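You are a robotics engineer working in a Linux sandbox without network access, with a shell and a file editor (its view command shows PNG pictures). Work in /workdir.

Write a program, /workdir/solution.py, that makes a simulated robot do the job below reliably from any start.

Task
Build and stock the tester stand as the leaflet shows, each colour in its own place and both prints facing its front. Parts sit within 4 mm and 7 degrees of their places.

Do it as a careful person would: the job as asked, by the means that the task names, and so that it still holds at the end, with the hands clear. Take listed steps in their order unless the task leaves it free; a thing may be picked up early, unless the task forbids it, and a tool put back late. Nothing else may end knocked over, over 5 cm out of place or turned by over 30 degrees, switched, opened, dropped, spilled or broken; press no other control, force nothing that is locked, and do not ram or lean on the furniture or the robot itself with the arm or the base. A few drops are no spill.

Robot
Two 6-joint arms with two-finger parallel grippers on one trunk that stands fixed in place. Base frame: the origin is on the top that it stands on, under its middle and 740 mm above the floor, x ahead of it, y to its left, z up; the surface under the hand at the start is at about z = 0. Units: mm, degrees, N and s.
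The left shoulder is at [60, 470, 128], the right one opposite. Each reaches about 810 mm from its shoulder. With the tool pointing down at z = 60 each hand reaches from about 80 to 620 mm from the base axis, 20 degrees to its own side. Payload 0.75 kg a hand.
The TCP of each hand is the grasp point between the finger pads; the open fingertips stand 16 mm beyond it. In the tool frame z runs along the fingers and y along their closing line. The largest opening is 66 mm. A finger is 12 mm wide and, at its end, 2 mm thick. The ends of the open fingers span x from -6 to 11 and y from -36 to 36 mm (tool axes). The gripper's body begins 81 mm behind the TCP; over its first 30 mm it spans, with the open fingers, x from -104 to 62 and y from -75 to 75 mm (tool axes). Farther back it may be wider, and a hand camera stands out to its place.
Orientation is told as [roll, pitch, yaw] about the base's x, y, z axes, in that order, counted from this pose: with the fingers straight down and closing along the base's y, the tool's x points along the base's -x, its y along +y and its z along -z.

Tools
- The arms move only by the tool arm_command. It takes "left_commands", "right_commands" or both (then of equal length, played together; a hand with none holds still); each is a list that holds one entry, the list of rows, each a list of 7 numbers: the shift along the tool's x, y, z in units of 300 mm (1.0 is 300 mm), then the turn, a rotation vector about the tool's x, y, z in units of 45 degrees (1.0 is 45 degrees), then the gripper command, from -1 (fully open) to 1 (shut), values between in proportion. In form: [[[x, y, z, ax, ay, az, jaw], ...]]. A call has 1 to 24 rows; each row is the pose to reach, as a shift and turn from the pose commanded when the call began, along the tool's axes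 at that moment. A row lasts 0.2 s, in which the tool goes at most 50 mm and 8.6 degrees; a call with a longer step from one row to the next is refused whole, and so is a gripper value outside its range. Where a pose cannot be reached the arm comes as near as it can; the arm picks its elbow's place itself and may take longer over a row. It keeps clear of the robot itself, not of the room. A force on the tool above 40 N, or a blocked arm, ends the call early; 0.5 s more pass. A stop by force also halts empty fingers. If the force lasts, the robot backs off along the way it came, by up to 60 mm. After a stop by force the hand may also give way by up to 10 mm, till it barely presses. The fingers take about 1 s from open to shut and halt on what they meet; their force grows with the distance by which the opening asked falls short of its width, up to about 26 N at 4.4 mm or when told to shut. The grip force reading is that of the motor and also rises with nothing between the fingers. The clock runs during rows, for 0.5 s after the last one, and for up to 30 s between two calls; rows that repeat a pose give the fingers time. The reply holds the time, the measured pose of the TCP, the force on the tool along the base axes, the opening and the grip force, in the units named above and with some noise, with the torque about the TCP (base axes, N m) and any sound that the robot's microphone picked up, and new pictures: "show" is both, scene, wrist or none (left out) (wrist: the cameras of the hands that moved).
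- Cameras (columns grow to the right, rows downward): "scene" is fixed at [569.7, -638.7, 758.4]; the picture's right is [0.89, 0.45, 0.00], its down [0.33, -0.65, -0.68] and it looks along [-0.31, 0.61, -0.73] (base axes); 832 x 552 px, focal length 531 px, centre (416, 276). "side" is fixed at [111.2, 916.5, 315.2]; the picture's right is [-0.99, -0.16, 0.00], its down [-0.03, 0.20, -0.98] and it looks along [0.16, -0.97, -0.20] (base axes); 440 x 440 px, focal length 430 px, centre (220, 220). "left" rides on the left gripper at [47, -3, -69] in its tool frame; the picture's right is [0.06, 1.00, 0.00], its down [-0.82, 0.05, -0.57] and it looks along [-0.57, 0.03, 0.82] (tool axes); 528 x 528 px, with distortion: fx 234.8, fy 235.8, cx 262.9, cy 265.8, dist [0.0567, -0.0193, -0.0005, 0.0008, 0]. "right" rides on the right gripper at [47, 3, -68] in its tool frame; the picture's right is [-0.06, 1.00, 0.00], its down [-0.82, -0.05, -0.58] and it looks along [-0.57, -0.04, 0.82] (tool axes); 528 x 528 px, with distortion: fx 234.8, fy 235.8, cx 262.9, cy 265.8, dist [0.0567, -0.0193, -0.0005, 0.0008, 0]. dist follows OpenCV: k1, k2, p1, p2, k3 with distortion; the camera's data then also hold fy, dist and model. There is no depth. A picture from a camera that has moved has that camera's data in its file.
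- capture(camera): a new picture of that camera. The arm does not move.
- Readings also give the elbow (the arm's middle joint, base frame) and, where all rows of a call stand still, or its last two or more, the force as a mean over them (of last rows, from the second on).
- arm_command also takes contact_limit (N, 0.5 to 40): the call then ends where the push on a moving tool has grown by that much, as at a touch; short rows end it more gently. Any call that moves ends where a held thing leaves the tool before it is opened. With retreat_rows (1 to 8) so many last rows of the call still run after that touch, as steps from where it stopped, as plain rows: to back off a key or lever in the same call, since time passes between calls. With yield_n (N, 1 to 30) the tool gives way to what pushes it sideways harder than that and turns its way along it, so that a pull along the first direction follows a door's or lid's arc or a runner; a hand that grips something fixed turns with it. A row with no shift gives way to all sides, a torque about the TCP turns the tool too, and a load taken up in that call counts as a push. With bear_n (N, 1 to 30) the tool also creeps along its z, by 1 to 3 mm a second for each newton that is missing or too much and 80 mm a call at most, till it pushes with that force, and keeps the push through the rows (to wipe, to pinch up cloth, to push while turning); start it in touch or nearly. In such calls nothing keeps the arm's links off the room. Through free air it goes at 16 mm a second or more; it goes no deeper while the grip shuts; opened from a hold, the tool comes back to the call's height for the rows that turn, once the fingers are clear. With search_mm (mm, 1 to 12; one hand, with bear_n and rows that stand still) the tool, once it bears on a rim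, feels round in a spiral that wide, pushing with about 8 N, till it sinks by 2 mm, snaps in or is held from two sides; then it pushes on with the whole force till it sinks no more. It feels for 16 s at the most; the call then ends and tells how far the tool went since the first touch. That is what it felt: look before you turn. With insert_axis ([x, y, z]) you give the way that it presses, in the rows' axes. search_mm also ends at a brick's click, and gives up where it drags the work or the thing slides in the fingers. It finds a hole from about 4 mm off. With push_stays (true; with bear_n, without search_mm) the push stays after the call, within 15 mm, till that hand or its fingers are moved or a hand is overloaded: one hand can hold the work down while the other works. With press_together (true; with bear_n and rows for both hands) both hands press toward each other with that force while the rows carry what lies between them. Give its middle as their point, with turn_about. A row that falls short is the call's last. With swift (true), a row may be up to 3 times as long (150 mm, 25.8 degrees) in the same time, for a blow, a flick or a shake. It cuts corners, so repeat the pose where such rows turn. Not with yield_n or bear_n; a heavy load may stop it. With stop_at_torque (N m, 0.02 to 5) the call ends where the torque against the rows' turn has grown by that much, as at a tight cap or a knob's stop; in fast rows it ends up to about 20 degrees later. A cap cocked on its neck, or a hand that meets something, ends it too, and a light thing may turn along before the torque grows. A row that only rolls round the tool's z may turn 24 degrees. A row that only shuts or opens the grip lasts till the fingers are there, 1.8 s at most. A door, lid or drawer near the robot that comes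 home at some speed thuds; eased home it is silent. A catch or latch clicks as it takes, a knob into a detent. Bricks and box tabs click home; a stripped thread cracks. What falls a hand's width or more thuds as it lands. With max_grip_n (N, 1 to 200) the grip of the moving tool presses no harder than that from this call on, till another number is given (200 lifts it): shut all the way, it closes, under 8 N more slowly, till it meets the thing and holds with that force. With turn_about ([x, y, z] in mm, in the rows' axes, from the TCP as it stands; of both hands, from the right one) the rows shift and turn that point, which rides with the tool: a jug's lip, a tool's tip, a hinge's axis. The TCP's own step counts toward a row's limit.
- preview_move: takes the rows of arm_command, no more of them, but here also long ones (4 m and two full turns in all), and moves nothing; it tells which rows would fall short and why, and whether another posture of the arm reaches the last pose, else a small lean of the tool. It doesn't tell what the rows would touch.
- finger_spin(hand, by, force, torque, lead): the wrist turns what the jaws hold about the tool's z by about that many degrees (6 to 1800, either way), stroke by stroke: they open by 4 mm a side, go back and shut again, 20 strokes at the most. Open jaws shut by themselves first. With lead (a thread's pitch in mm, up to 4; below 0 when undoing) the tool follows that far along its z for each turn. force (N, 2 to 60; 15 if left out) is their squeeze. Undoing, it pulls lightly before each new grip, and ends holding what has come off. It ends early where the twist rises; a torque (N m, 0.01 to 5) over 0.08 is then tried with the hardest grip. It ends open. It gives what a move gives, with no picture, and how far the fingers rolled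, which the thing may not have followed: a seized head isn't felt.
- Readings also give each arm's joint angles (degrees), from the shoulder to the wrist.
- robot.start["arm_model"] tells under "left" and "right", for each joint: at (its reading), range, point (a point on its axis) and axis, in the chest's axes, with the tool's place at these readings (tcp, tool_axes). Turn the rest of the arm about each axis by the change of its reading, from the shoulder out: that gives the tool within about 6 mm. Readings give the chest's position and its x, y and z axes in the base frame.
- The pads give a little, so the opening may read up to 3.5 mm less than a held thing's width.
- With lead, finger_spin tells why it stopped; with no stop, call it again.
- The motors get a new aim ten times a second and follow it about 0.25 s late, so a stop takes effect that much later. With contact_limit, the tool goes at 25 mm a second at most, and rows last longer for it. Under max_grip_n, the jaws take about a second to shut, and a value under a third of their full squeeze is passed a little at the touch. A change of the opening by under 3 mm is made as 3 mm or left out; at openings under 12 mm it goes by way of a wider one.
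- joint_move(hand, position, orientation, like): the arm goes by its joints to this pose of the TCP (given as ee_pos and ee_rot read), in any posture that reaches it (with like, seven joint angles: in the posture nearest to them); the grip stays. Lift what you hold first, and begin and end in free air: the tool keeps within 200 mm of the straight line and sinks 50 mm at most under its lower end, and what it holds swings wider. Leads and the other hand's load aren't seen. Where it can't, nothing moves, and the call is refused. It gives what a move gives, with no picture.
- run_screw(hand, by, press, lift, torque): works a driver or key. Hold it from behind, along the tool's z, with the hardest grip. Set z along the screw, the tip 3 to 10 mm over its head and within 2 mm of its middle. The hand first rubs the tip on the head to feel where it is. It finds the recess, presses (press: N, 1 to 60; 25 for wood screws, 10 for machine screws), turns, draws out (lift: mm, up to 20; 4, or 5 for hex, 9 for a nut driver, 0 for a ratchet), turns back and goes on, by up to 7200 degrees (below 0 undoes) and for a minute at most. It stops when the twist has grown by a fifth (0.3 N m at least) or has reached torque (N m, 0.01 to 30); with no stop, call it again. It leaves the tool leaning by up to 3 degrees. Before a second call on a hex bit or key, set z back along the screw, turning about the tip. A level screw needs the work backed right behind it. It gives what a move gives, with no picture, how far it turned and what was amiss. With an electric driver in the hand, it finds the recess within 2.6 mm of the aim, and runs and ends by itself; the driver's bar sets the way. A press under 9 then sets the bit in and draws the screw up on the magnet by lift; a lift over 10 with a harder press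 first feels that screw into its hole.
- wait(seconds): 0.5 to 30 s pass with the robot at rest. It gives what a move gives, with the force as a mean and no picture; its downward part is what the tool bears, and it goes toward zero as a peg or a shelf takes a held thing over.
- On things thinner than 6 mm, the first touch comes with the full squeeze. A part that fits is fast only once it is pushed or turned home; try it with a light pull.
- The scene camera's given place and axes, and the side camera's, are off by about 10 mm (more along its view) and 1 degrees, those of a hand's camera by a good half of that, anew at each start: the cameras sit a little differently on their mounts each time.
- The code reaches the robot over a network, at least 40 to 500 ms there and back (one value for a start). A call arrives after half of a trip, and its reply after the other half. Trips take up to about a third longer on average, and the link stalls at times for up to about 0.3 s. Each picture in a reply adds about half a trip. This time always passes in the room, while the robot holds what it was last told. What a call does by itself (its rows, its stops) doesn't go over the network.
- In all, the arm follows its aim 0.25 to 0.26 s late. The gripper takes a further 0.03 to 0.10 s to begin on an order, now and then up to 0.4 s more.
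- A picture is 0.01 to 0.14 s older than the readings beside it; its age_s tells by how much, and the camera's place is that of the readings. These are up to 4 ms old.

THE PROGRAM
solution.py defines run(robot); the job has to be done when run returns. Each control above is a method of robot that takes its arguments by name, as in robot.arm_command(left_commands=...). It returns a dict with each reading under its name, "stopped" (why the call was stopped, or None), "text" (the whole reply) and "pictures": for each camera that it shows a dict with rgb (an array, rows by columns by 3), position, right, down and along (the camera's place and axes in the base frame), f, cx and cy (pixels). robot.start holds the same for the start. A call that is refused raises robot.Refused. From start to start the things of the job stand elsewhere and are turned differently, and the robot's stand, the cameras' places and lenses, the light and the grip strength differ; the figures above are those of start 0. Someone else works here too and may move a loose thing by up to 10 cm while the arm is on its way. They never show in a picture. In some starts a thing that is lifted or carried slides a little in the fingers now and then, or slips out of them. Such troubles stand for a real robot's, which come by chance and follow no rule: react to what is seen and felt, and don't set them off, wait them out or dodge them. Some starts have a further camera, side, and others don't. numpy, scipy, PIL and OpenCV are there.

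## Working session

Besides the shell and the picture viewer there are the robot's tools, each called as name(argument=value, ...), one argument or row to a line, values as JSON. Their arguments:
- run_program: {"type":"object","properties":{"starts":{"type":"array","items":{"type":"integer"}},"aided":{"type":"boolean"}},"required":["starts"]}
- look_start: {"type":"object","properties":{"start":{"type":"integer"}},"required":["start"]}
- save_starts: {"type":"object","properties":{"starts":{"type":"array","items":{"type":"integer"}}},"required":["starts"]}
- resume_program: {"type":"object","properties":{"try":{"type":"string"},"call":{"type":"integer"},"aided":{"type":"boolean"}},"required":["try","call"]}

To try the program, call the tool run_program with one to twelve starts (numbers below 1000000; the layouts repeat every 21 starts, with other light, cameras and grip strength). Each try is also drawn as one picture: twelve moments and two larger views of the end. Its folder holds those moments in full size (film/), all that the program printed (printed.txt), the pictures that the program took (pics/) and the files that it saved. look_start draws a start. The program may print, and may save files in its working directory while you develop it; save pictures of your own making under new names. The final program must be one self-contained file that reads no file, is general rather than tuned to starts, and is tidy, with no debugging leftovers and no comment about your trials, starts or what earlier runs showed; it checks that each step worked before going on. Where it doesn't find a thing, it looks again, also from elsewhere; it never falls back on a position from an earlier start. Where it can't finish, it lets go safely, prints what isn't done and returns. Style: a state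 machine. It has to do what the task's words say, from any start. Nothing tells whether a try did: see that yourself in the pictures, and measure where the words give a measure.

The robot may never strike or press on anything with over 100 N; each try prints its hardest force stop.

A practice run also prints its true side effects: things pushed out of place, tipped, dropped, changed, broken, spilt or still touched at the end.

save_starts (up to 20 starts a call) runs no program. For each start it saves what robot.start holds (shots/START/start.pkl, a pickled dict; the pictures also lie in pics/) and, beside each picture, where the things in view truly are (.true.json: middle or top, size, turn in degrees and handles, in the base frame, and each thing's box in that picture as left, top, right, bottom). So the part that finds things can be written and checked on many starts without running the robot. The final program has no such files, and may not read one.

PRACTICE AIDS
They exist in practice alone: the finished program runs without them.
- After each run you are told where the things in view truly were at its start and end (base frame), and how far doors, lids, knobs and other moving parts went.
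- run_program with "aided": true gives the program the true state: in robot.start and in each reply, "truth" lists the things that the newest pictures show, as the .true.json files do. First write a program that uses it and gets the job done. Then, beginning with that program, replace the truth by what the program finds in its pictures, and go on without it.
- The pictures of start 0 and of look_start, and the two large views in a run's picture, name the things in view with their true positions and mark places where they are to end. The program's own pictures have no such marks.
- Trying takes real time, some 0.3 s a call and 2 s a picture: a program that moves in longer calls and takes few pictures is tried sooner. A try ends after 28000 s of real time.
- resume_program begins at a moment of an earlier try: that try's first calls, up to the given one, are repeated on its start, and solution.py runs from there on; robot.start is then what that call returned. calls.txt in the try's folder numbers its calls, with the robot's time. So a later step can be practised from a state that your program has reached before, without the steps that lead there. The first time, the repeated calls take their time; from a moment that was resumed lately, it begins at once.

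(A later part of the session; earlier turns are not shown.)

```bash
cd /workdir && cat dev/src/50_parts.py* dev/src/45_room.py*; ls runs/032_start127 | head -30; cat dev/spy.py
```

```text
# ---------------------------------------------------------------- the kit
# Plinth frame: origin under its middle, x along the lipstick row, -y toward its front.
# Every part has its origin in the middle of its underside and the plinth's axes when it is in its place.

PLINTH_TOP = 22.0
ROW_Y, HEADER_Y, STRIP_Y, POT_Y, PANEL_X = 18.0, 64.0, -68.0, -38.0, 104.0
LIPSTICK_X, POT_X = np.arange(6) * 31 - 77.5, np.array([-68.0, 0, 68])
SLOT_FLOOR, STRIP_FLOOR, DECK_LEVEL, LIPSTICK_FLOOR, POT_FLOOR = 6.0, 12.0, 62.0, 17.0, 16.0
PLINTH_BLOCK = block(232, 154, 0, PLINTH_TOP)

PLINTH_RIM = rim_edges(0, 0, 232, 154, PLINTH_TOP, WHITE, is_hole=False)
PLINTH_SLOTS = np.vstack([rim_edges(0, y, 171, 4.6, PLINTH_TOP - 1.3, WHITE) for y in (HEADER_Y, STRIP_Y)]
                         + [rim_edges(x, ROW_Y, 6.6, 56.8, PLINTH_TOP - 1.3, WHITE) for x in (-PANEL_X, PANEL_X)])
PLINTH_POCKETS = np.vstack([rim_edges(x, ROW_Y, 21.8, 21.8, PLINTH_TOP - 1.3, WHITE, 0.3) for x in LIPSTICK_X]
                           + [circle_edges(x, POT_Y, 20.8, PLINTH_TOP - 1.3, WHITE, 0.3) for x in POT_X])
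DECK_HOLES = np.vstack([rim_edges(x, 0, 20.2, 20.2, 4.7, RED, 0.6) for x in LIPSTICK_X]
                       + [rim_edges(x, 0, 7.2, 21.2, 4.7, RED, 0.6) for x in (-PANEL_X, PANEL_X)])

# Rack frame: origin under its middle, x from the side panels toward the header card.
RACK_BLOCK = block(220, 195, 0, 16)
RACK_PLACES = {"first side panel": planar(-70.5, -40, -90, 4), "second side panel": planar(-70.5, 40, -90, 4),
               "front strip": planar(19.5, 0, -90, 4), "header card": planar(94.5, 0, -90, 4)}
REST_HEIGHT = 14.0
REST_SOLIDS = [block(136, 12, -14, 0), block(12, 80, -14, 0, -62), block(12, 80, -14, 0, 62)]

# Leaflet frame: origin at the middle of its foot, x away from the reader.
LEAFLET_SOLIDS = [block(50, 424, 0, 326, 23).at(turn(y=35)), block(130, 424, 0, 100, 135)]
LEAFLET_PAGE = shift(z=2.5) @ turn(y=35) @ turn(z=-90) @ turn(x=90)
PLAN_ON_LEAFLET = LEAFLET_PAGE @ shift(134.5, 42.8) @ np.diag([0.457, 0.433, 1, 1])


def level_outline(solid, eye, contrast):
    edges = box_edges(solid, eye, contrast)
    return edges[edges[:, 5] == 0]


def plinth_outline(eye):
    return level_outline(PLINTH_BLOCK, eye, (-0.5, 0, 0.8))


def plinth_edges(eye):
    rim = PLINTH_RIM.copy()
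    rim[wall_slant(rim, eye) > 0, 12] = 0.3
    holes = np.vstack([PLINTH_SLOTS, PLINTH_POCKETS])
    slant = wall_slant(holes, eye)
    return np.vstack([rim, holes[(slant > -0.9) & (slant < np.where(holes[:, 12] < 1, 0.25, 0.7))]])


def rack_edges(eye):
    return level_outline(RACK_BLOCK, eye, BLUISH)


def leaflet_edges(eye):
    """The leaflet's foot, and the plinth, deck and pots in its view from above."""
    foot = placed_edges(line_edge((-210, 0, 0), (210, 0, 0), (0, 1, 0), WHITE), LEAFLET_PAGE)
    plan = [rim_edges(0, 0, 232, 154, 0, DARK, is_hole=False), rim_edges(0, ROW_Y, 232, 56, 0, RED, is_hole=False),
            *(circle_edges(x, POT_Y, 22, 0, DARK, is_hole=False) for x in POT_X)]
    plan = placed_edges(np.vstack(plan), PLAN_ON_LEAFLET)
    plan[:, 3:6] /= norm(plan[:, 3:6])[:, None]
    return np.vstack([foot, plan])


def pinch(point, azimuth, tilt):
    """The tool's pose on a part that it pinches at this point."""
    return shift(*point) @ attitudes([azimuth], [tilt])[0] @ shift(*-PINCH)


def skimming(grip, level):
    """The grip, raised or lowered till the fingertips just clear this level."""
    tips = apply(grip, [(x, 0, FINGER_SECTIONS[-1, 0]) for x in FINGER_SECTIONS[-1, 1:3]])
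    return shift(z=level + 1 - tips[:, 2].min()) @ grip


def tilt_cost(tilt):
    """Small tilts are best, and those that turn the camera toward the part's side."""
    return (abs(tilt + 5) / 20) ** 2 * (2 if tilt > 0 else 1)


class Hold:
    """One way to pinch a part: the tool's poses on it, each with a cost, and the width between the pads.

    The margin is the room beside each pad when the fingers come, the slack when they leave.
    A shallow hold takes a flat part from what it lies on, with the fingertips down on that.
    """

    def __init__(self, width, margin, slack, choices, is_shallow=False):
        self.width, self.is_shallow = width, is_shallow
        self.taking, self.leaving = width + 2 * margin, width + 2 * slack
        self.grips, self.costs = (np.array(column) for column in zip(*choices))

    @functools.cache
    def turned(self, angle):
        """For each grip, the index of the grip that it becomes when the part is turned by this angle."""
        return abs((turn(z=angle) @ self.grips)[:, None] - self.grips).sum((2, 3)).argmin(1)


class Kind:
    """What all parts of one sort have in common."""

    solids, symmetries, holds = (), (0,), ()
    # How deep the part sinks into its place.
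    depth = PLINTH_TOP - SLOT_FLOOR
    # How far above its place it may seem to stop, by the arm's readings, and still be let go.
    shortfall = 8.0
    # How near to the middle of its opening it is brought, along its x, y and z.
    tolerance = (0.6, 0.6, 2.0)
    # By how much it may have pivoted between the pads when it has met something.
    pivots = (0, -6, 6, -12, 12, -18, 18)

    @property
    def blinds(self):
        """The pieces that block a view."""
        return self.solids

    def skin(self):
        return np.vstack([solid.surface(14) for solid in self.solids])

    def edges(self, eye, colour):
        raise NotImplementedError

    def sway(self, eye):
        """How much the part's sideways offset counts in a picture of the hand from this eye."""
        return 0.5

    def is_telling(self, eyes):
        """Whether a view from these places can tell that the part is in its seat."""
        return np.ones(eyes.shape[:-1], bool)

    def entering(self, grips):
        """How the part is tilted as it enters its place, for each of these grips."""
        return np.eye(4)

    def seatings(self):
        """The ways in which the part may have come to rest at its place: each a pose there, with its covariance."""
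        poses = [shift(z=height) for height in (0, 5, 10)]
        if self.solids[0].half[:2].max() > 25:
            poses += [self.cocked(side, self.depth) for side in (-1, 1)]
        return [(offset, spread((0.8, 0.8, 3.0), (1.5, 1.5, 2))) for offset in poses]

    def cocked(self, side, rise):
        """The part turned about the end of its underside on this side, so that the other end is up by the rise."""
        half = self.solids[0].half[:2]
        end = side * np.eye(3)[half.argmax()]
        return shift(*end * half.max()) @ turn(*np.cross(UP, end) * rise / (2 * half.max()) / DEG) @ shift(*-end * half.max())


class Panel(Kind):
    solids, symmetries = (block(6, 56, 0, 56), block(6, 20, 56, 68)), (0, 180)
    holds = (Hold(6, 6, 4, [(pinch((0, 0, 40), azimuth, tilt), tilt_cost(tilt))
                            for azimuth in (90, -90) for tilt in range(-60, 41, 10)]),
             Hold(56, 5, 5, [(shift(z=28) @ turn(y=side) @ turn(z=spin) @ skimming(pinch((x, 0, 0), 0, tilt), -3),
                              30 + abs(x) + tilt_cost(tilt) / 4)
                             for side in (90, -90) for spin in (0, 90, 180, 270) for x in ((-19, 19) if spin % 180 else (0,))
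                             for tilt in ((-20, 0, 20) if x else (-40, -33, -25, -10, 10, 25, 33, 40))], is_shallow=True))

    def sway(self, eye):
        return 0.0

    def is_telling(self, eyes):
        return abs(eyes[..., 0]) > 0.25 * norm(eyes)

    def edges(self, eye, colour):
        body = box_edges(self.solids[0], eye, DARK, bevel=0.4, creases=0.8, step=2.5, is_glossy=True)
        tab = box_edges(self.solids[1], eye, DARK, bevel=1.0, creases=0.3, step=2.5, is_glossy=True)
        body = body[~self.solids[1].hides(eye, body[:, :3], 0.8)]
        tab = tab[(tab[:, 2] > 58) & ((tab[:, 2] > 66) | ~self.solids[0].hides(eye, 3 * tab[:, :3] - 2 * eye, 0.8))]
        tab[self.solids[0].hides(eye, 3 * tab[:, :3] - 2 * eye), 9:13] = (*ANY, 0.3)
        edges = np.vstack([body, tab])
        edges[abs(edges[:, 3]) > 0.9, 12] *= 2.5
        return edges


class Deck(Kind):
    solids, symmetries, depth = (block(232, 56, 0, 6),), (0, 180), 12.0
    blinds = (*(block(232, 18, 0, 6, 0, y) for y in (-19, 19)), *(block(28, 20, 0, 6, x) for x in (-102, 102)),
              *(block(10, 20, 0, 6, x) for x in LIPSTICK_X[1:] - 15.5))
    holds = (Hold(56, 5, 5, [(pinch((x, 0, -5), azimuth, tilt), abs(x) / 8 + tilt_cost(tilt))
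                             for azimuth in (0, 180) for x in (0, -18, 18, -36, 36) for tilt in range(-40, 31, 10)]),
             Hold(10.8, 4, 3, [(skimming(pinch((x, 0, 3), azimuth, tilt), 0), 20 + abs(x) / 4 + abs(tilt) / 3)
                               for azimuth in (90, -90) for x in (0, -31, 31) for tilt in range(-30, 31, 10)], is_shallow=True))

    def edges(self, eye, colour):
        holes = DECK_HOLES.copy()
        slant = wall_slant(holes, eye)
        holes[slant > 0, 2] = 1.3
        return np.vstack([box_edges(self.solids[0], eye, RED, bevel=0.6), holes[abs(slant) < 0.9]])


class Lipstick(Kind):
    solids, symmetries = (block(19, 19, 0, 74),), (0, 90, 180, 270)
    depth = DECK_LEVEL + 6 - LIPSTICK_FLOOR
    holds = (Hold(19, 5, 2, [(pinch((0, 0, z), azimuth, tilt), cost + tilt_cost(tilt))
                             for azimuth in symmetries for z, cost in ((59, 0), (63, 3))
                             for tilt in (-80, -70, -60, -50, -40, -30, -20, -10, 0, 15, 30, 45, 55)]),
             Hold(19, 5, 4, [(shift(z=z) @ turn(z=side) @ turn(y=90) @ pinch((0, 0, -1), azimuth, tilt), 20 + abs(z - 37) / 5 + tilt_cost(tilt))
                             for side in symmetries for azimuth in (0, 180) for z in (37, 15, 59) for tilt in (-25, 0, 20)]))

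    def edges(self, eye, colour):
        edges = box_edges(block(18.6, 18.6, 0, 73.8), eye, ANY, bevel=1.8, creases=1.0, step=2)
        edges[edges[:, 5] != 0, 12] *= 0.5
        edges[(edges[:, 2] < 17) & (edges[:, 12] > 0.4), 9:12] = DARK
        edges[(edges[:, 2] < 2) & (edges[:, 5] == 0), 12] = 0.4
        band = rim_edges(0, 0, 19, 19, 18, DARK, 1.5, step=2)
        band = band[(band[:, 6:9] * (eye - band[:, :3])).sum(1) > 0.1 * norm(eye)]
        band[:, 6:9] = -UP
        return np.vstack([edges, band])


class Pot(Kind):
    solids, symmetries = (block(40, 40, 0, 28, is_round=True),), range(0, 360, 15)
    depth, shortfall = PLINTH_TOP - POT_FLOOR, 3.0
    holds = (Hold(40, 5, 2.5, [(pinch((0, 0, 15), azimuth, tilt), tilt_cost(tilt))
                               for azimuth in symmetries for tilt in range(-50, 31, 10)]),
             Hold(40, 5, 5, [(pinch((0, 0, 15), azimuth, side * tilt), 20 + abs(tilt - 90) / 10)
                             for azimuth in symmetries for side in (-1, 1) for tilt in (45, 70, 90, 110, 135)]))
    CONTRASTS = dict(green=(-0.8, 0.7, 0), yellow=(0.35, 0.4, -0.85), blue=(-0.7, 0, 0.7))

    def edges(self, eye, colour):
        lid = self.CONTRASTS[colour]
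        top, seam, foot = (circle_edges(0, 0, radius, z, contrast, is_hole=False, count=60)
                           for radius, z, contrast in ((19.7, 27.3, lid), (19.9, 15.7, lid), (19.5, 0.7, WHITE)))
        is_near = (seam[:, 6:9] * (eye - seam[:, :3])).sum(1) < 0
        if eye[2] - 28 > 0.55 * norm(eye[:2]):
            return np.where(is_near[:, None], seam, top)
        # Seen from its side, the jar shows as well as the lid.
        top[:, 6:9], seam[:, 6:9], foot[:, 6:9] = -UP, UP, UP
        if eye[2] < -0.55 * norm(eye[:2]):
            foot[:, 6:9] = -foot[:, :3] / 19.5 * [1, 1, 0]
        bearing, opening = np.arctan2(eye[1], eye[0]), np.arccos(min(20 / norm(eye[:2]), 1))
        radials = [np.array([np.cos(bearing + side * opening), np.sin(bearing + side * opening), 0]) for side in (-1, 1)]
        flanks = [line_edge(19.8 * radial + low * UP, 19.8 * radial + high * UP, -radial, contrast, 2.0)
                  for radial in radials for low, high, contrast in ((0, 14, WHITE), (15, 28, lid))] if opening else []
        return np.vstack([top[is_near == (eye[2] < 28)], seam[is_near], foot[is_near == (eye[2] > 0)], *flanks])


class Card(Kind):
    """A white board whose print is on its -y face. It goes in with the corner next to the grip first."""

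    shortfall, tolerance, pivots = 4.5, (1.8, 0.6, 2.0), np.arange(-9, 10, 1.5)
    RISE = 11.5

    def __init__(self, height, bite, floor):
        self.height, self.depth, self.solids = height, PLINTH_TOP - floor, (block(170, 4, 0, height),)
        choices = [(pinch((x, 0, height - bite), azimuth, tilt), abs(x) / 25 + tilt_cost(tilt))
                   for azimuth in (0, 180) for x in (0, -34, 34, -50, 50, -60, 60) for tilt in range(-50, 41, 10)]
        if height > 100:
            # Where the foot of a tall card is shows only to a camera beyond one of its ends.
            choices = [(grip, cost + 6 * (abs(apply(grip, CAMERA)[0]) < 100)) for grip, cost in choices]
        self.holds = (Hold(4, 6, 4, choices),)

    def sway(self, eye):
        return float(abs(eye[0]) > 98)

    def is_telling(self, eyes):
        return eyes[..., 1] < -0.15 * norm(eyes)

    def entering(self, grips):
        return np.where(grips[..., :1, 3:] > 0, self.cocked(1, self.RISE), self.cocked(-1, self.RISE))

    def seatings(self):
        astray = [shift(x=-side * overhang) @ self.cocked(side, self.depth) for side in (-1, 1) for overhang in (2, 7, 13)]
        astray += [shift(x, 0, self.depth) for x in (-5, 5)]
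        return [(np.eye(4), spread((0.8, 0.5, 0.8), (1.5, 0.4, 0.3)))] + [(offset, spread((3, 0.5, 1), (1.5, 1, 0.3))) for offset in astray]

    def edges(self, eye, colour):
        edges = box_edges(self.solids[0], eye, BRIGHT, creases=1.0, step=7.0)
        is_kept, is_short, (x, y, z) = edges[:, 9:12].any(1), abs(edges[:, 4]) > 0.5, edges[:, :3].T
        if eye[1] > 25:
            # Its back may lie in shadow.
            return without_contrast(edges[is_kept])
        if eye[1] < -25:
            edges[:, 12] = 0.3
        else:
            # Seen edge-on, only its ends tell where the card is within its own plane.
            edges[is_short & is_kept & (z > 1), 9:12] = (-0.3, 0.2, 0.7)
            edges[(z > self.height - 1) & (is_short | (x * np.sign(eye[0]) < -60)), 12] = 8.0
            if abs(eye[0]) > 98:
                is_kept |= is_short
                edges[is_short, 12] = 8.0
                edges[x * np.sign(eye[0]) > 84, 9:12] = ANY
        on_print = (y < 0) & ~is_short & (eye[1] < -2)
        inward = (self.solids[0].place[:3, 3] - edges[on_print, :3]) * [1, 0, 1] * (1 - abs(edges[on_print, 3:6]))
        edges[on_print, 6:9], edges[on_print, 9:12] = inward / norm(inward)[:, None], RED
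        edges[on_print, 12] = np.maximum(edges[on_print, 12], 1)
        return edges[on_print | is_kept]


PANEL, DECK, LIPSTICK, POT, HEADER, STRIP = Panel(), Deck(), Lipstick(), Pot(), Card(135, 20, SLOT_FLOOR), Card(36, 14, STRIP_FLOOR)
RACK_KINDS = dict(zip(RACK_PLACES, (PANEL, PANEL, STRIP, HEADER)))


class Part:
    """One part of the kit. Its place is in the base frame, None while it is lost.

    Its seat is where it belongs and its socket where it sits now, if it does, both in the plinth's frame.
    Its home is its place in the rack, if it comes from there.
    """

    def __init__(self, name, kind, place=None, colour=None, seat=None):
        self.name, self.kind, self.place, self.colour, self.seat = name, kind, place, colour, seat
        self.socket = self.home = self.last_seen = None
        self.setbacks = 0

    @property
    def is_seated(self):
        return self.socket is not None and norm(self.socket[:3, 3] - self.seat[:3, 3]) < 6

    def solids(self, place=None):
        place = self.place if place is None else place
        return [] if place is None else [solid.at(place) for solid in self.kind.solids]

    def edges(self, eye):
        return self.kind.edges(eye, self.colour)


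def kit(lipstick_colours, pot_colours):
    """The parts in the order of the leaflet's steps."""
    return [Part("first side panel", PANEL, seat=shift(-PANEL_X, ROW_Y, SLOT_FLOOR)),
            Part("second side panel", PANEL, seat=shift(PANEL_X, ROW_Y, SLOT_FLOOR)),
            Part("lipstick deck", DECK, seat=shift(0, ROW_Y, DECK_LEVEL)),
            *(Part(colour + " lipstick", LIPSTICK, colour=colour, seat=shift(x, ROW_Y, LIPSTICK_FLOOR))
              for colour, x in zip(lipstick_colours, LIPSTICK_X)),
            *(Part(colour + " balm pot", POT, colour=colour, seat=shift(x, POT_Y, POT_FLOOR)) for colour, x in zip(pot_colours, POT_X)),
            Part("header card", HEADER, seat=shift(0, HEADER_Y, SLOT_FLOOR)),
            Part("front strip", STRIP, seat=shift(0, STRIP_Y, STRIP_FLOOR))]


def group_edges(eye, base_edges, members, shown):
    """The edges of a base and of the shown parts on it that the parts, given with their poses on it, leave in sight."""
    groups = [(None, base_edges)] + [(part, placed_edges(part.edges(apply(inv(place), eye)), place))
                                     for part, place in members if part.kind in shown]
    return np.vstack([edges[in_sight(eye, edges[:, :3], [solid for part, place in members if part is not owner
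                                                         for solid in part.solids(place)])] for owner, edges in groups])


# ---------------------------------------------------------------- keeping clear

FINGER_SECTIONS = np.array([(-81, -25, 24, 4, 34), (-50, -27, 28, 5, 33), (-42, -23, 26, 5.8, 30),
                            (-25, -16, 16.5, 4, 19.6), (15, -1.5, 9, 0, 2.3)])
HAND_BODY = (block(50, 150, -100, -80), block(40, 22, -92, -66, 44), block(54, 44, -135, -83, -78),
             block(70, 40, -135, -100, -20), block(76, 76, -215, -135))
PINCH, CAMERA = np.array([3.7, 0.0, 12.0]), np.array([47.0, 0.0, -69.0])


def with_room(points, room):
    return np.column_stack([points, np.broadcast_to(room, len(points))])


@functools.cache
def hand_skin(opening):
    """Points on the hand in the tool frame, each with the room that it needs around it."""
    rings = []
    for z in (15, 11, 7, 2, -4, -11, -18, -26, -34, -43, -53, -66):
        x0, x1, y0, y1 = (np.interp(z, FINGER_SECTIONS[:, 0], column) for column in FINGER_SECTIONS.T[1:])
        ring = np.array([(x, y + opening / 2, z) for x in np.linspace(x0, x1, 4) for y in (y0, y1)])
        rings += [with_room(ring * [1, side, 1], 0.8 + 0.07 * (15 - z)) for side in (-1, 1)]
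    return np.vstack(rings + [with_room(solid.surface(22), 8) for solid in HAND_BODY])


def loaded_skin(kind, width, grip):
    return np.vstack([hand_skin(width), with_room(apply(inv(grip), kind.skin), 2.0)])


def link(start, end, radius):
    along = (end - start) / norm(end - start)
    across = np.cross(UP, along) / norm(np.cross(UP, along))
    return Solid(pose(np.column_stack([along, across, np.cross(along, across)]), (start + end) / 2),
                 (norm(end - start) / 2 + radius, radius, radius))


def arm_solids(arm):
    _, (_, shoulder, elbow, wrist, _, _), tool = arm.chain.frames(arm.q + arm.joint_errors(arm.q))
    hand = [block(60, 150, -81, -35), block(30, 100, -35, 16), *HAND_BODY]
    return [link(shoulder, elbow + UP, 50), link(elbow, wrist, 45)] + [solid.at(tool) for solid in hand]


def clearance(poses, skin, solids, enough=25.0):
    """For each pose, by how much the skin's points clear the table and the solids."""
    points = np.einsum("nij,pj->npi", poses[:, :3, :3], skin[:, :3]) + poses[:, None, :3, 3]
    return points_clearance(points, skin[:, 3], solids, enough)


def points_clearance(points, room, solids, enough=25.0):
    result = np.minimum((points[..., 2] - room).min(1), enough)
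    low, high = (points - room[:, None]).min(1) - enough, (points + room[:, None]).max(1) + enough
    for solid in solids:
        centre, extent = solid.place[:3, 3], abs(solid.place[:3, :3]) @ solid.half
        near = ((centre + extent > low) & (centre - extent < high)).all(1) & (result > -enough)
        if near.any():
            result[near] = np.minimum(result[near], (solid.distance(points[near]) - room).min(1))
    return result


def arm_clearance(arm, q, skin, solids):
    """For each set of joint readings, by how much the whole arm clears the table and the solids."""
    _, origins, tools = arm.chain.frames(q + arm.joint_errors(q))
    forearm = np.swapaxes(np.linspace(origins[:, 2], origins[:, 4], 7), 0, 1)
    return np.minimum(clearance(arm.stand() @ tools, skin, solids), points_clearance(forearm, np.full(7, 50.0), solids))


def plan_path(arm, ends, skin, solids, wanted):
    """Joint waypoints from one end to the other that keep clear: straight on, or by way of raised and drawn-in postures."""
    levers = np.array([700, 700, 500, 250, 250, 130])
    goal = ends[1]
    room = np.minimum(arm_clearance(arm, ends, skin, solids) - 1.5, wanted)

    def is_clear(start, end):
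        samples = np.linspace(start, end, int(abs(end - start) @ levers / 20) + 3)
        needed = np.minimum((room + 0.06 * (abs(samples[:, None] - ends) @ levers)).min(1), wanted)
        return all((arm_clearance(arm, samples[part], skin, solids) >= needed[part]).all()
                   for part in (slice(2, None, 5), slice(None)) if len(samples[part]))

    def detours(end):
        tool = arm.tool(end)
        inward = (arm.chain.shoulder - tool[:3, 3]) * [1, 1, 0]
        inward /= norm(inward)
        steps = np.array(list(itertools.product((0, 30, 70, 130, 200), (0, 30, 90, 170), (0, -50, 50))))[1:]
        tools = np.array([shift(*step @ [UP, inward, np.cross(UP, inward)]) @ tool for step in steps])
        q = arm.joints(tools)
        usable = arm.reaches(tools) & (abs(q - end).max(1) < 80 * DEG)
        return [(0, end)] + [(abs(step) @ [1, 1, 2], via) for step, via in zip(steps[usable], q[usable]) if is_clear(end, via)]

    if is_clear(*ends):
        return [goal]
    pairs = sorted(itertools.product(*map(detours, ends)), key=lambda pair: pair[0][0] + pair[1][0])
    for (_, first), (_, second) in pairs[1:60] + pairs[60::len(pairs) // 150 + 1]:
        if is_clear(first, second):
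            return [first, second, goal]
    return None


def attitudes(yaws, tilts, leans=(0,)):
    """Tool orientations: turned about the vertical, tilted about the closing line, leant across it."""
    return np.array([turn(z=yaw) @ pose(TOOL_DOWN) @ turn(y=tilt) @ turn(x=lean)
                     for yaw in yaws for tilt in tilts for lean in leans])


def viewpoints(arm, target, distances, orientations):
    """Tool poses from which the camera has the target in the middle of what the fingers leave free."""
    sight = np.array([-0.12, 0, 0.99])
    return np.concatenate([shift(*target) @ orientations @ shift(*-(arm.mount()[:3, 3] + distance * sight))
                           for distance in distances])


def informative(arm, tools, count):
    """The joint readings, among these tool poses, that tell most about the arm's errors."""
    q = arm.joints(tools)
    systems = []
    for angles, tool, load in zip(q, tools, arm.chain.load(q)):
        jacobian = arm.chain.jacobian(angles, apply(tool, (0, 0, 120))) / np.repeat([0.4, 0.2 * DEG], 3)[:, None]
        systems.append(np.hstack([jacobian, (jacobian * load)[:, 1:5], np.eye(6)[:, [0, 1, 5]] * [2.5, 2.5, 300]]))
    gains = np.swapaxes(systems, 1, 2) @ systems
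    known = np.diag(1 / np.r_[Arm.CALIBRATION_SPREAD[:10], 50, 50, 1] ** 2)
    chosen = []
    for _ in range(count):
        chosen.append(np.linalg.slogdet(known + gains)[1].argmax())
        known = known + gains[chosen[-1]]
        gains[abs(q - q[chosen[-1]]).max(1) < 22 * DEG] = 0
    return q[chosen]
calls.txt
film
film.png
log.pkl
notes.pkl
out.txt
pics
printed.txt
solution.py


# ---- dev only: logging by wrapping
def tw(T): return untwist(T)/np.repeat([1,DEG],3)
def _wrap_state(name):
    f=getattr(Job,name)
    def g(self):
        TAG['tag']=name+(' '+self.part.name if self.part else '');TAG['job']=self;n=len(LOG);t0=time.process_time()
        try: r=f(self)
        finally:
            if time.process_time()-t0>8: print('  cpu',name,round(time.process_time()-t0))
        c=self.cell
        if name=='calibrate': note('cal',cals=[a.calibration for a in c.arms],mounts=[a.rough_mount for a in c.arms],plinth=c.plinth)
        if name in('survey','search'): note('map',places={p.name:p.place for p in c.parts},plinth=c.plinth);print(name,'call',len(LOG),[(p.name[:3],*p.place[:2,3].round().astype(int).tolist()) for p in (c.parts if name=='survey' else []) if p.place is not None])
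        if name=='choose' and self.transfer:
            t=self.transfer;print('==',self.part.name,t.arm.name,'cost',round(t.cost,1),'tilt',round(np.arctan2(-t.grip[2,0],-t.grip[2,2])/DEG),apply(t.grip,PINCH).round(),'seat' if t.socket is not None and norm(t.socket[:3,3]-self.part.seat[:3,3])<5 else 'RELAY','call',len(LOG))
        if name=='grasp': print(' grasp gap',self.transfer.arm.gap,tw(inv(self.transfer.grip@shift(*PINCH))@self.transfer.arm.grip@shift(*PINCH))[[0,2,4]])
        if name=='align' and r is State.INSERT:
            a=self.transfer.arm;print(' hover',len(LOG)-n,'calls',tw(inv(self.mouth)@a.held_place()),'mouth',tw(inv(self.goal)@self.mouth)[:2])
        return r
    setattr(Job,name,g)
for _s in State:
    if _s is not State.END: _wrap_state(_s.name.lower())
_sp=Job.sight_part
def sp(self,*a):
    b=self.part.place;TAG['m']=None
    try: return _sp(self,*a)
    finally:
        m=TAG['m']
        if m is not None:
            note('pre',name=self.part.name,guess=b,fit=m.place,grip=self.transfer.grip,arm=self.transfer.arm.name,clarity=m.clarity)
            print(' pre',tw(inv(b)@m.place)[[0,1,2,5]],'%.2f'%m.clarity,m.count)
Job.sight_part=sp
_me=match_edges
def match_edges(*a,**k):
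    m=_me(*a,**k);TAG['m']=m;return m
_fh=find_in_hand
def find_in_hand(view,arm,touched):
    m=_fh(view,arm,touched);print(' hand',tw(arm.grip@m.place),'%.2f'%m.clarity,m.count,'gap',arm.gap)
    note('over',name=arm.held.name,grip=arm.grip,fit=m.place,arm=arm.name,clarity=m.clarity);return m
_tp=Cell.track_plinth
def tp(self,view):
    b=self.plinth;r=_tp(self,view);m=TAG['m'];print(' plinth',tw(inv(b)@m.place),'%.2f'%m.clarity,m.count)
    note('plinth',view=view.at,guess=b,fit=m.place,arm=view.arm.name,clarity=m.clarity,count=m.count);return r
Cell.track_plinth=tp
_fs=find_seated
def find_seated(view,part,place,occ):
    m=_fs(view,part,place,occ);print(' seated',tw(inv(place)@m.place),'%.2f'%m.clarity,m.count)
    note('seated',view=view.at,name=part.name,guess=place,fit=m.place,arm=view.arm.name,clarity=m.clarity,count=m.count);return m
_sink=sink
def sink(arm,goal,mouth):
    out=[];pl=arm.play
    def play(*a,**k):
        try: pl(*a,**k)
        finally: e=tw(inv(goal)@arm.held_place());out.append('%.1f(%.1f,%.1f)'%(e[2],e[0],e[1]))
    arm.play=play
    try: return _sink(arm,goal,mouth)
    finally: del arm.play;print(' sink',*out);note('sink',name=arm.held.name,arm=arm.name,goal=goal,mouth=mouth,grip=arm.grip,n=len(out))
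_mg=measured_grip
def measured_grip(view,arm):
    g=_mg(view,arm);print(' measured',tw(arm.grip@inv(g)),'gap',arm.gap)
    note('measured',name=arm.held.name,grip=arm.grip,fit=inv(g),arm=arm.name);return g
_fl=find_lost
def find_lost(views,part,*a):
    p=_fl(views,part,*a)
    print(' lost',len(views),None if p is None else (part.solids(p)[0].place[:3,3].round(1),p[2,:3]),[(t['centre'],t['tilt']) for o in LOG[-1:] for t in o.get('truth',[]) if t['name'] in part.name])
    return p
def DBG(part,f,cl,m,ov): print('    ?',part.solids(f)[0].place[:3,3].round(),f[2,:3],'cl %.2f merit %.2f'%(cl,m),ov)
_vi=View.__init__
def vi(self,*a): _vi(self,*a);self.at=len(LOG)-1
View.__init__=vi
```

View /workdir/runs/032_start127/film.png

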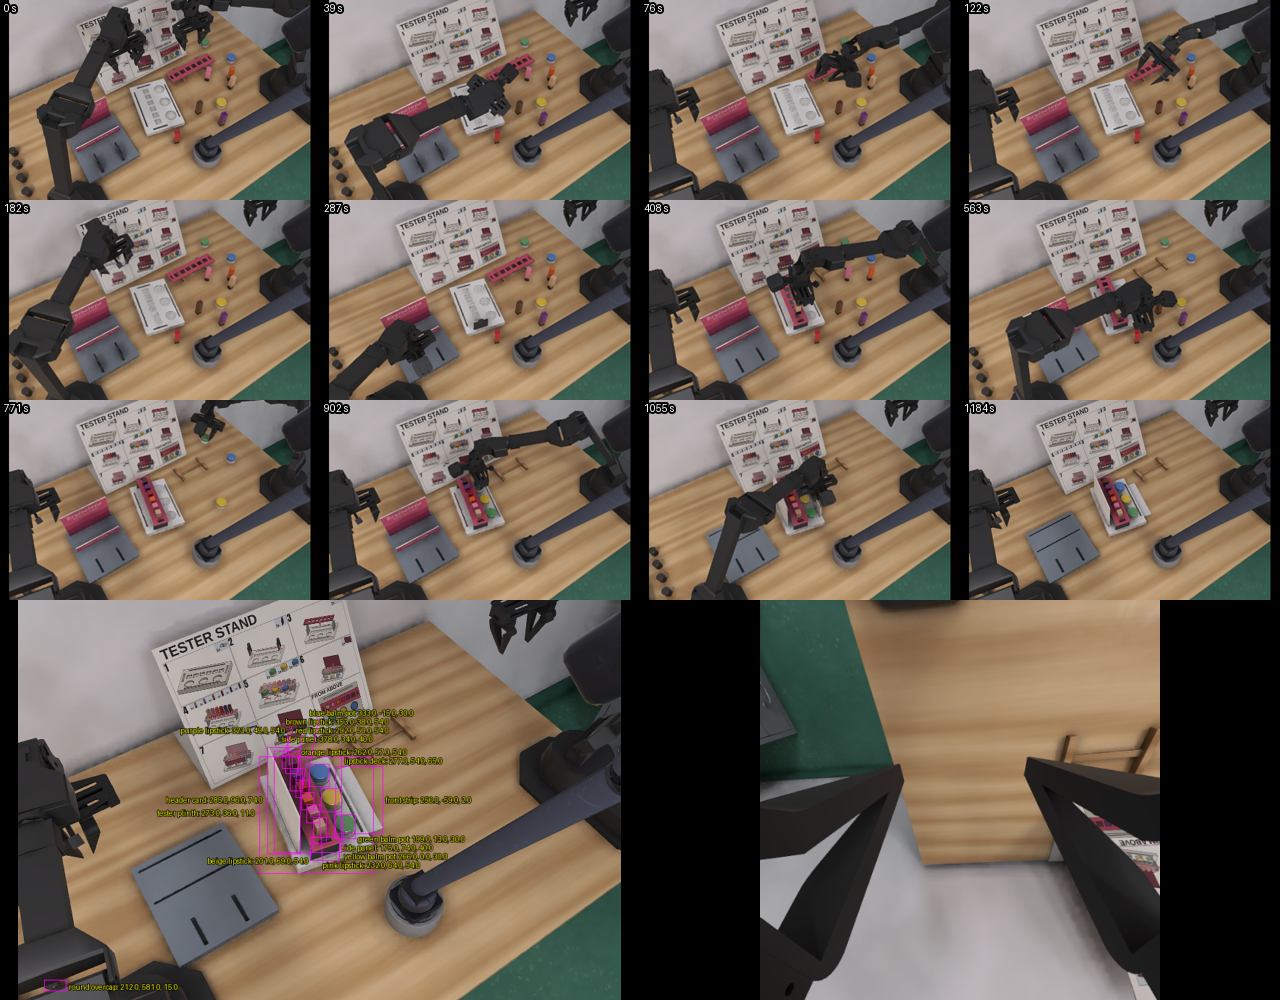

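```bash
cd /workdir && cat dev/off.py; cat dev/src/30_arm.py; tail -20 runs/032_start127/printed.txt | cut -c1-400
```

```text
import sys,pickle,glob,json,time,types
sys.path.insert(0,'/workdir/dev')
exec(''.join(open(f).read() for f in sorted(glob.glob('/workdir/dev/src/*.py'))))
from mont import mont
np.set_printoptions(suppress=True,linewidth=220,precision=2)
def load(d):
    log=pickle.load(open(d+'/log.pkl','rb'))
    fs={c:sorted(glob.glob(d+f"/pics/*_{c}.png"),key=lambda f:int(f.split("/")[-1].split("_")[0])) for c in('left','right','scene','side')}
    n={c:0 for c in fs}
    for o in log:
        for c,p in o.get('pictures',{}).items():
            p['file']=fs[c][n[c]];n[c]+=1
    return log
def mkarms(start): 
    r=types.SimpleNamespace(start=start);return [Arm(r,'left'),Arm(r,'right')]
def mkview(o,arm):
    p=dict(o['pictures'][arm.name])
    if 'rgb' not in p: p['rgb']=cv2.imread(p['file'])[:,:,::-1]
    arm.read(o);v=View(p,arm);v.file=p.get('file','');v.rgb=p['rgb'];return v
def draw(v,items=(),scale=1,gain=1.0,mask=False):
    im=cv2.convertScaleAbs(np.ascontiguousarray(v.rgb[:,:,::-1]),alpha=gain)
    if mask: im[cv2.morphologyEx(v.usable,cv2.MORPH_GRADIENT,np.ones((2,2),'u1'))>0]=(255,255,0)
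    im=cv2.resize(im,None,fx=scale,fy=scale,interpolation=cv2.INTER_CUBIC)
    for model,place,*rest in items:
        cam=rest[0] if rest else v.camera
        e=model(apply(inv(place),cam[:3,3]))
        for u in v.project(apply(inv(cam)@place,e[:,:3])):
            u=((u+.5)*scale-.5).round().astype(int)
            if 0<=u[0]<im.shape[1] and 0<=u[1]<im.shape[0]: im[u[1]:u[1]+1+(scale>1),u[0]:u[0]+1+(scale>1)]=(0,255,0)
    cv2.putText(im,getattr(v,'file','')[-13:-4],(3,14),0,0.5,(0,255,255),1)
    return im
def tw(T): return untwist(T)/np.repeat([1,DEG],3)
def mounted(start):
    arms=mkarms(start)
    for a in arms: a.rough_mount=find_mount(mkview(start,a))
    return arms
def truth(o,name): return [t for t in o['truth'] if t['name']==name]
class EndOfLog(Exception): pass
class Replay:
    Refused=RuntimeError
    def __init__(s,d,quiet=False): s.log=load(d);s.i=0;s.start=s._get(0);s.quiet=quiet
    def _get(s,i):
        o=dict(s.log[i]);o['pictures']={c:dict(p,rgb=cv2.imread(p['file'])[:,:,::-1]) for c,p in o['pictures'].items()};return o
    def __getattr__(s,name):
        def call(**kw):
            s.i+=1
            if s.i>=len(s.log): raise EndOfLog()
            if s.log[s.i]['call']!=name or s.log[s.i]['args'].get('show')!=kw.get('show'): raise EndOfLog('diverged at %d'%s.i)
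            return s._get(s.i)
        return call
def calibrated(d):
    log=load(d);notes=pickle.load(open(d+'/notes.pkl','rb'));arms=mkarms(log[0]);n=[n for n in notes if n['kind']=='cal'][-1]
    for a,c,m in zip(arms,n['cals'],n['mounts']): a.calibration=np.r_[c,np.zeros(21-len(c))];a.rough_mount=m
    return log,arms,n['plinth'],notes
def tagged(log,arms,*tags): return [mkview(o,a) for o in log if o['tag'] in tags for a in arms if a.name in o['pictures']]
def rectify(v,plane,xr,yr,s=5,cam=None,tick=10,gamma=1):
    cam=v.camera if cam is None else cam
    x,y=np.meshgrid(np.arange(xr[0],xr[1],1/s),np.arange(yr[1],yr[0],-1/s))
    u=v.project(apply(inv(cam)@plane,np.stack([x,y,0*x],-1))).astype('f4')
    im=cv2.remap(np.ascontiguousarray(v.rgb[:,:,::-1]),u,None,cv2.INTER_CUBIC);im=(255*(im/255.)**gamma).astype('u1')
    for a in range(-300,300,tick):
        if xr[0]<a<xr[1]:
            c=int(round((a-xr[0])*s));im[::6,c]=(0,255,0);cv2.putText(im,str(a),(c+1,10),0,.35,(0,255,255))
        if yr[0]<a<yr[1]:
            r=int(round((yr[1]-a)*s));im[r,::6]=(0,255,0);cv2.putText(im,str(a),(1,r-1),0,.35,(0,255,255))
    return im
XZ=turn(x=90);YZ=turn(z=90)@turn(x=90)

def kind_of(name):
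    return PANEL if 'panel' in name else DECK if 'deck' in name else LIPSTICK if 'lipstick' in name else POT if 'pot' in name else HEADER if 'header' in name else STRIP
def part_of(name,place=None): return Part(name,kind_of(name),place,name.split()[0])
def noted(d,*kinds):
    log,arms,pl,notes=calibrated(d);T=[n['T'] for n in notes if n['kind']=='T']
    for n in notes:
        if n['kind'] in kinds:
            a=arms[n['arm']=='right'];n['T']=T and T[0];n['run']=d
            yield n,(lambda a=a,n=n:mkview(log[n['at']],a)),a
def tplace(t): return planar(t['centre'][0],t['centre'][1],t['yaw'],t['foot_top_z'][0])
exec(open('/workdir/dev/truthy.py').read())
def surveyed(d,tags=('survey','leaflet','cal')):
    log,arms,pl,notes=calibrated(d)
    things=[t for o in log if o['tag'] in ('survey','leaflet','cal','start',None) for t in o.get('truth',[])]
    T=pl@inv(tplace([t for t in things if t['name']=='tester plinth'][0]))
    c=types.SimpleNamespace(plinth=pl);from_truth(c,things,T)
    c.T=T;c.leaflet=[t for t in things if t['name']=='leaflet'][:1];c.arms=arms
    return tagged(log,arms,*tags),c
def cell_of(d,index=0):
    log,arms,pl,notes=calibrated(d);c=Cell(types.SimpleNamespace(start=log[0]));c.arms=arms;c.plinth=pl
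    m=[n for n in notes if n['kind']=='map'][index];c.parts=kit(list(LIPSTICK_TINTS),list(POT_TINTS))
    for p in c.parts: p.place=m['places'][p.name]
    first=[n for n in notes if n['kind']=='map'][0]['places']
    del c.fixtures['unseen parts']
    v=[mkview(o,a) for o in log if o['tag']=='read_leaflet' for a in arms if a.name in o['pictures']][-1]
    c.fixtures['leaflet']=[s.at(levelled(find_leaflet(v).place)) for s in LEAFLET_SOLIDS]
    c.fixtures['rest']=[s.at(first['lipstick deck']) for s in REST_SOLIDS]
    c.fixtures['rack']=[RACK_BLOCK.at(first['first side panel']@inv(RACK_PLACES['first side panel']))]
    for a in arms: a.read(log[m['at']])
    return c,log,notes
def aims_of(log,a):
    """commanded joint aims after each call"""
    T=None;out={}
    for i,o in enumerate(log):
        k=o['args']
        if o['call']=='joint_move' and k['hand']==a.name:
            T=pose(Rotation.from_euler('xyz',k['orientation'],degrees=True).as_matrix()@TOOL_DOWN,k['position'])
        elif a.name+'_commands' in k:
            T=T@twist(np.array(k[a.name+'_commands'][0][-1][:6])*np.repeat([300,45*DEG],3))
            if o['stopped']: a.read(o);T=a.chain.forward(a.q)
        else: continue
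        out[i]=a.chain.inverse(T)
    return out

# ---------------------------------------------------------------- one arm

class Arm:
    """Moves one soft arm. Poses are true ones: the calibration stands between them and the readings."""

    OPEN = 66.0
    # By how much an aim has to lead each joint: against its load, and against its friction, which grows with the load.
    SAG = np.array([0, -1.0, -0.8, 0, 0, 0]) * DEG
    FRICTION = np.array([0.10, 0.16, 0.33, 0.20, 0.17, 0.12]) * DEG
    LOAD_FRICTION = np.array([0, 0.5, 0, 0, 0, 0]) * DEG
    # The calibration: joint offsets, joint sag under load, the camera's mount and the arm's stand.
    CALIBRATION_SPREAD = np.r_[np.array([1.5, 2, 2, 3, 3, 3]) * DEG, np.full(4, DEG),
                               0.4, 0.3, 0.6, np.full(3, 0.4 * DEG), 2.0, 2.0, 2.0, np.full(2, 0.3 * DEG)]

    def __init__(self, robot, name):
        self.robot, self.name = robot, name
        start = robot.start
        self.chain = Chain(start["arm_model"][name], np.round(start["chest position"]))
        self.calibration = np.zeros(len(self.CALIBRATION_SPREAD))
        self.rough_mount = inv(self._read_pose(start)) @ camera_pose(start["pictures"][name])
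        self.read(start)
        self.aim = self.q.copy()
        self.bias = np.zeros(6)
        self.opening = self.OPEN
        self.held = self.grip = self.width = None

    def _read_pose(self, reply):
        rotation = Rotation.from_euler("xyz", reply[self.name + "_ee_rot"], degrees=True).as_matrix()
        return pose(rotation @ TOOL_DOWN, reply[self.name + "_ee_pos"])

    def read(self, reply):
        """Takes over a reply's readings; the joint angles are refined with the finer tool pose."""
        q = self.chain.angles(reply[self.name + "_joint angles"])
        tool, told = self.chain.forward(q), self._read_pose(reply)
        error = np.r_[told[:3, 3] - tool[:3, 3], untwist(told @ inv(tool))[3:]]
        weights = 1 / np.array([0.15] * 3 + [0.04 * DEG] * 3)
        system = np.vstack([self.chain.jacobian(q, tool[:3, 3]) * weights[:, None], np.eye(6) / (0.04 * DEG)])
        self.q = q + np.linalg.lstsq(system, np.r_[error * weights, np.zeros(6)], rcond=None)[0]
        self.reply = reply
        self.gap = reply[self.name + "_finger_gap"]
        self.force = np.array(reply[self.name + "_contact_force"])

    def joint_errors(self, q, calibration=None):
        calibration = self.calibration if calibration is None else calibration
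        return calibration[:6] + np.r_[0, calibration[6:10], 0] * self.chain.load(q)

    def mount(self, calibration=None):
        calibration = self.calibration if calibration is None else calibration
        return twist(calibration[10:16]) @ self.rough_mount

    def stand(self, calibration=None):
        calibration = self.calibration if calibration is None else calibration
        return shift(*self.chain.shoulder) @ twist(np.r_[calibration[16:], 0]) @ shift(*-self.chain.shoulder)

    def tool(self, q=None, calibration=None):
        q = self.q if q is None else q
        return self.stand(calibration) @ self.chain.forward(q + self.joint_errors(q, calibration))

    def joints(self, tool):
        """The readings at which the tool truly has these poses."""
        true = self.chain.inverse(inv(self.stand()) @ tool)
        return true - self.joint_errors(true - self.joint_errors(true))

    def reaches(self, tool):
        true = self.chain.inverse(inv(self.stand()) @ tool)
        return self.chain.workable(true) & self.chain.workable(true - self.joint_errors(true))

    def friction(self, q):
        return self.FRICTION + self.LOAD_FRICTION * abs(self.chain.load(q))

    def aim_for(self, q, heading=0.0):
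        """The aims under which the joints come to rest at these readings when they arrive with this heading."""
        return q + self.bias + self.SAG * self.chain.load(q) + heading * self.friction(q)

    def holds(self):
        return self.held is not None and self.gap > 0.8 * self.width - 2

    def held_place(self):
        return self.tool() @ inv(self.grip)

    def play(self, aims, **options):
        """Sends one row for each set of joint aims."""
        jaw = float(np.clip(1 - 2 * self.opening / self.OPEN, -1, 1))
        for first in range(0, len(aims), 24):
            part = np.array(aims[first:first + 24])
            steps = untwist(inv(self.chain.forward(self.aim)) @ self.chain.forward(part))
            rows = [(step / np.repeat([300, 45 * DEG], 3)).tolist() + [jaw] for step in steps]
            self.read(self.robot.arm_command(**{self.name + "_commands": [rows]}, **options))
            self.aim = part[-1]
            if self.reply["stopped"]:
                self.aim = self.q.copy()
                raise Setback("the %s arm was stopped: %s" % (self.name, self.reply["stopped"]))
        if self.held is not None and not self.holds():
            raise Setback("the %s has left the fingers" % self.held.name)

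    def take_control(self):
        """Tells the arm its present pose outright, so that the aims of later rows are known exactly."""
        tool = self.chain.forward(self.q)
        orientation = Rotation.from_matrix(tool[:3, :3] @ TOOL_DOWN).as_euler("xyz", degrees=True)
        self.aim = self.q.copy()
        self.read(self.robot.joint_move(hand=self.name, position=tool[:3, 3].tolist(), orientation=orientation.tolist()))

    def _rows_between(self, start, end, speed):
        """Joint aims from start to end, no farther apart than a row allows."""
        poses = self.chain.forward(np.linspace(start, end, 9))
        steps = untwist(inv(poses[:-1]) @ poses[1:])
        count = 8 * max(norm(steps[:, :3]).max() / speed, norm(steps[:, 3:]).max() / (7.5 * DEG))
        return list(np.linspace(start, end, int(count) + 2)[1:])

    def _ease_to(self, aim, rows=4):
        self.play(list(np.linspace(self.aim, aim, max(rows, len(self._rows_between(self.aim, aim, 10))) + 1)[1:]) + [aim] * 2)

    def _learn_bias(self, heading):
        self.bias += 0.3 * abs(heading) * np.clip(self.aim - self.aim_for(self.q, heading), -0.3 * DEG, 0.3 * DEG)

    def follow(self, path, speed=35.0, rest=3, is_free=True):
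        """Runs through joint waypoints, leading each joint by its friction."""
        aims, last, heading = [self.aim], self.q, np.zeros(6)
        for waypoint in path:
            is_moving = abs(waypoint - last) > 0.05 * DEG
            heading = np.where(is_moving, np.sign(waypoint - last), heading)
            aims += self._rows_between(aims[-1], self.aim_for(waypoint, heading), speed)
            last = waypoint
        before = self.q
        self.play(aims[1:] + aims[-1:] * rest)
        if is_free:
            self._learn_bias(heading * ((self.q - before) * heading > 0.4 * DEG))

    def glide(self, goal, step=7.0, **options):
        """Takes the tool along the straight line to this pose."""
        start = self.tool()
        way = untwist(inv(start) @ goal)
        shares = np.linspace(0, 1, int(max(norm(way[:3]) / step, norm(way[3:]) / (3 * DEG))) + 2)[1:]
        self.follow(self.joints(np.array([start @ twist(share * way) for share in shares])), **options)

    def error(self, goal, point):
        """How far a point of the tool frame, and the tool's turn, are from the goal."""
        tool = self.tool()
        return np.r_[apply(goal, point) - apply(tool, point), untwist(goal @ inv(tool))[3:]]

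    def settle(self, goal, point, mm, degrees, rounds, frame=np.eye(4)):
        """Nudges the joints till the point and the tool's turn are near the goal, with tolerances along the frame's axes.

        Returns the error that is left, in tolerances.
        """
        scale = np.kron(np.eye(2), frame[:3, :3].T) / np.r_[mm, np.full(3, degrees * DEG)][:, None]
        for done in range(rounds + 1):
            error = scale @ self.error(goal, point)
            worst = max(norm(error[:2]), abs(error[2]), norm(error[3:]))
            if worst < 1 + 0.6 * done / rounds or done == rounds:
                return worst
            system = scale @ self.chain.jacobian(self.q + self.joint_errors(self.q), apply(self.tool(), point))
            friction, lead = self.friction(self.q), self.aim - self.aim_for(self.q)
            step = sparse_step(system, error, friction)
            pushing = np.sign(step) * np.maximum(friction, lead * np.sign(step))
            resting = np.clip(lead, -0.6 * friction, 0.6 * friction)
            before = self.q
            self._ease_to(self.aim_for(self.q) + np.where(step == 0, resting, step + pushing))
            self._learn_bias(np.sign(step) * ((self.q - before) * np.sign(step) > 0.12 * DEG))

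    def touch_down(self, goal):
        """Lowers the tool by small steps to this pose and a little beyond, but only till it bears on something."""
        unloaded = self.force[2]
        for height in np.arange(self.tool()[2, 3] - goal[2, 3] - 1, -6, -1.0):
            self.follow([self.joints(shift(z=height) @ goal)], rest=1, is_free=False)
            if self.force[2] - unloaded > 7:
                break
        self.relax()

    def relax(self):
        """Stops pushing against whatever the hand touches."""
        self._ease_to(self.aim_for(self.q), 2)

    def raised_by_shoulder(self, q, point, height):
        """The joint readings after the shoulder alone has raised a point of the tool frame."""
        return q + np.eye(6)[1] * height / self.chain.jacobian(q, apply(self.chain.forward(q), point))[2, 1]

    def lower_by_shoulder(self, point, depth):
        """Lowers a point of the tool frame while friction holds all other joints still, which keeps it on a sure arc."""
        resting = np.clip((self.aim - self.aim_for(self.q)) / self.friction(self.q), -0.3, 0.3)
        resting[1] = 1
        self._ease_to(self.aim_for(self.raised_by_shoulder(self.q, point, -depth), resting), 5)

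    def set_opening(self, opening, rows=5):
        self.opening = opening
        self.play([self.aim] * rows)

    def look(self):
        """Lets the arm come to rest and takes a picture with its camera."""
        self.play([self.aim] * 3, show="wrist")
        return View(self.reply["pictures"][self.name], self)


def sparse_step(system, error, effort):
    """The joint step that best removes the error while it moves as few sticky joints as it can."""
    best, least = None, np.inf
    for chosen in itertools.product((False, True), repeat=6):
        chosen = np.array(chosen)
        if chosen.any():
            step = np.zeros(6)
            step[chosen] = np.linalg.lstsq(system[:, chosen], error, rcond=None)[0]
            scatter = (system[:, chosen] * (0.2 * effort[chosen] + 0.02 * DEG)) ** 2
            cost = ((system @ step - error) ** 2).sum() + 0.3 * scatter.sum()
            if cost < least:
                best, least = step, cost
    return best

calls 534 pictures 127 cpu 152 t 1183.6
```

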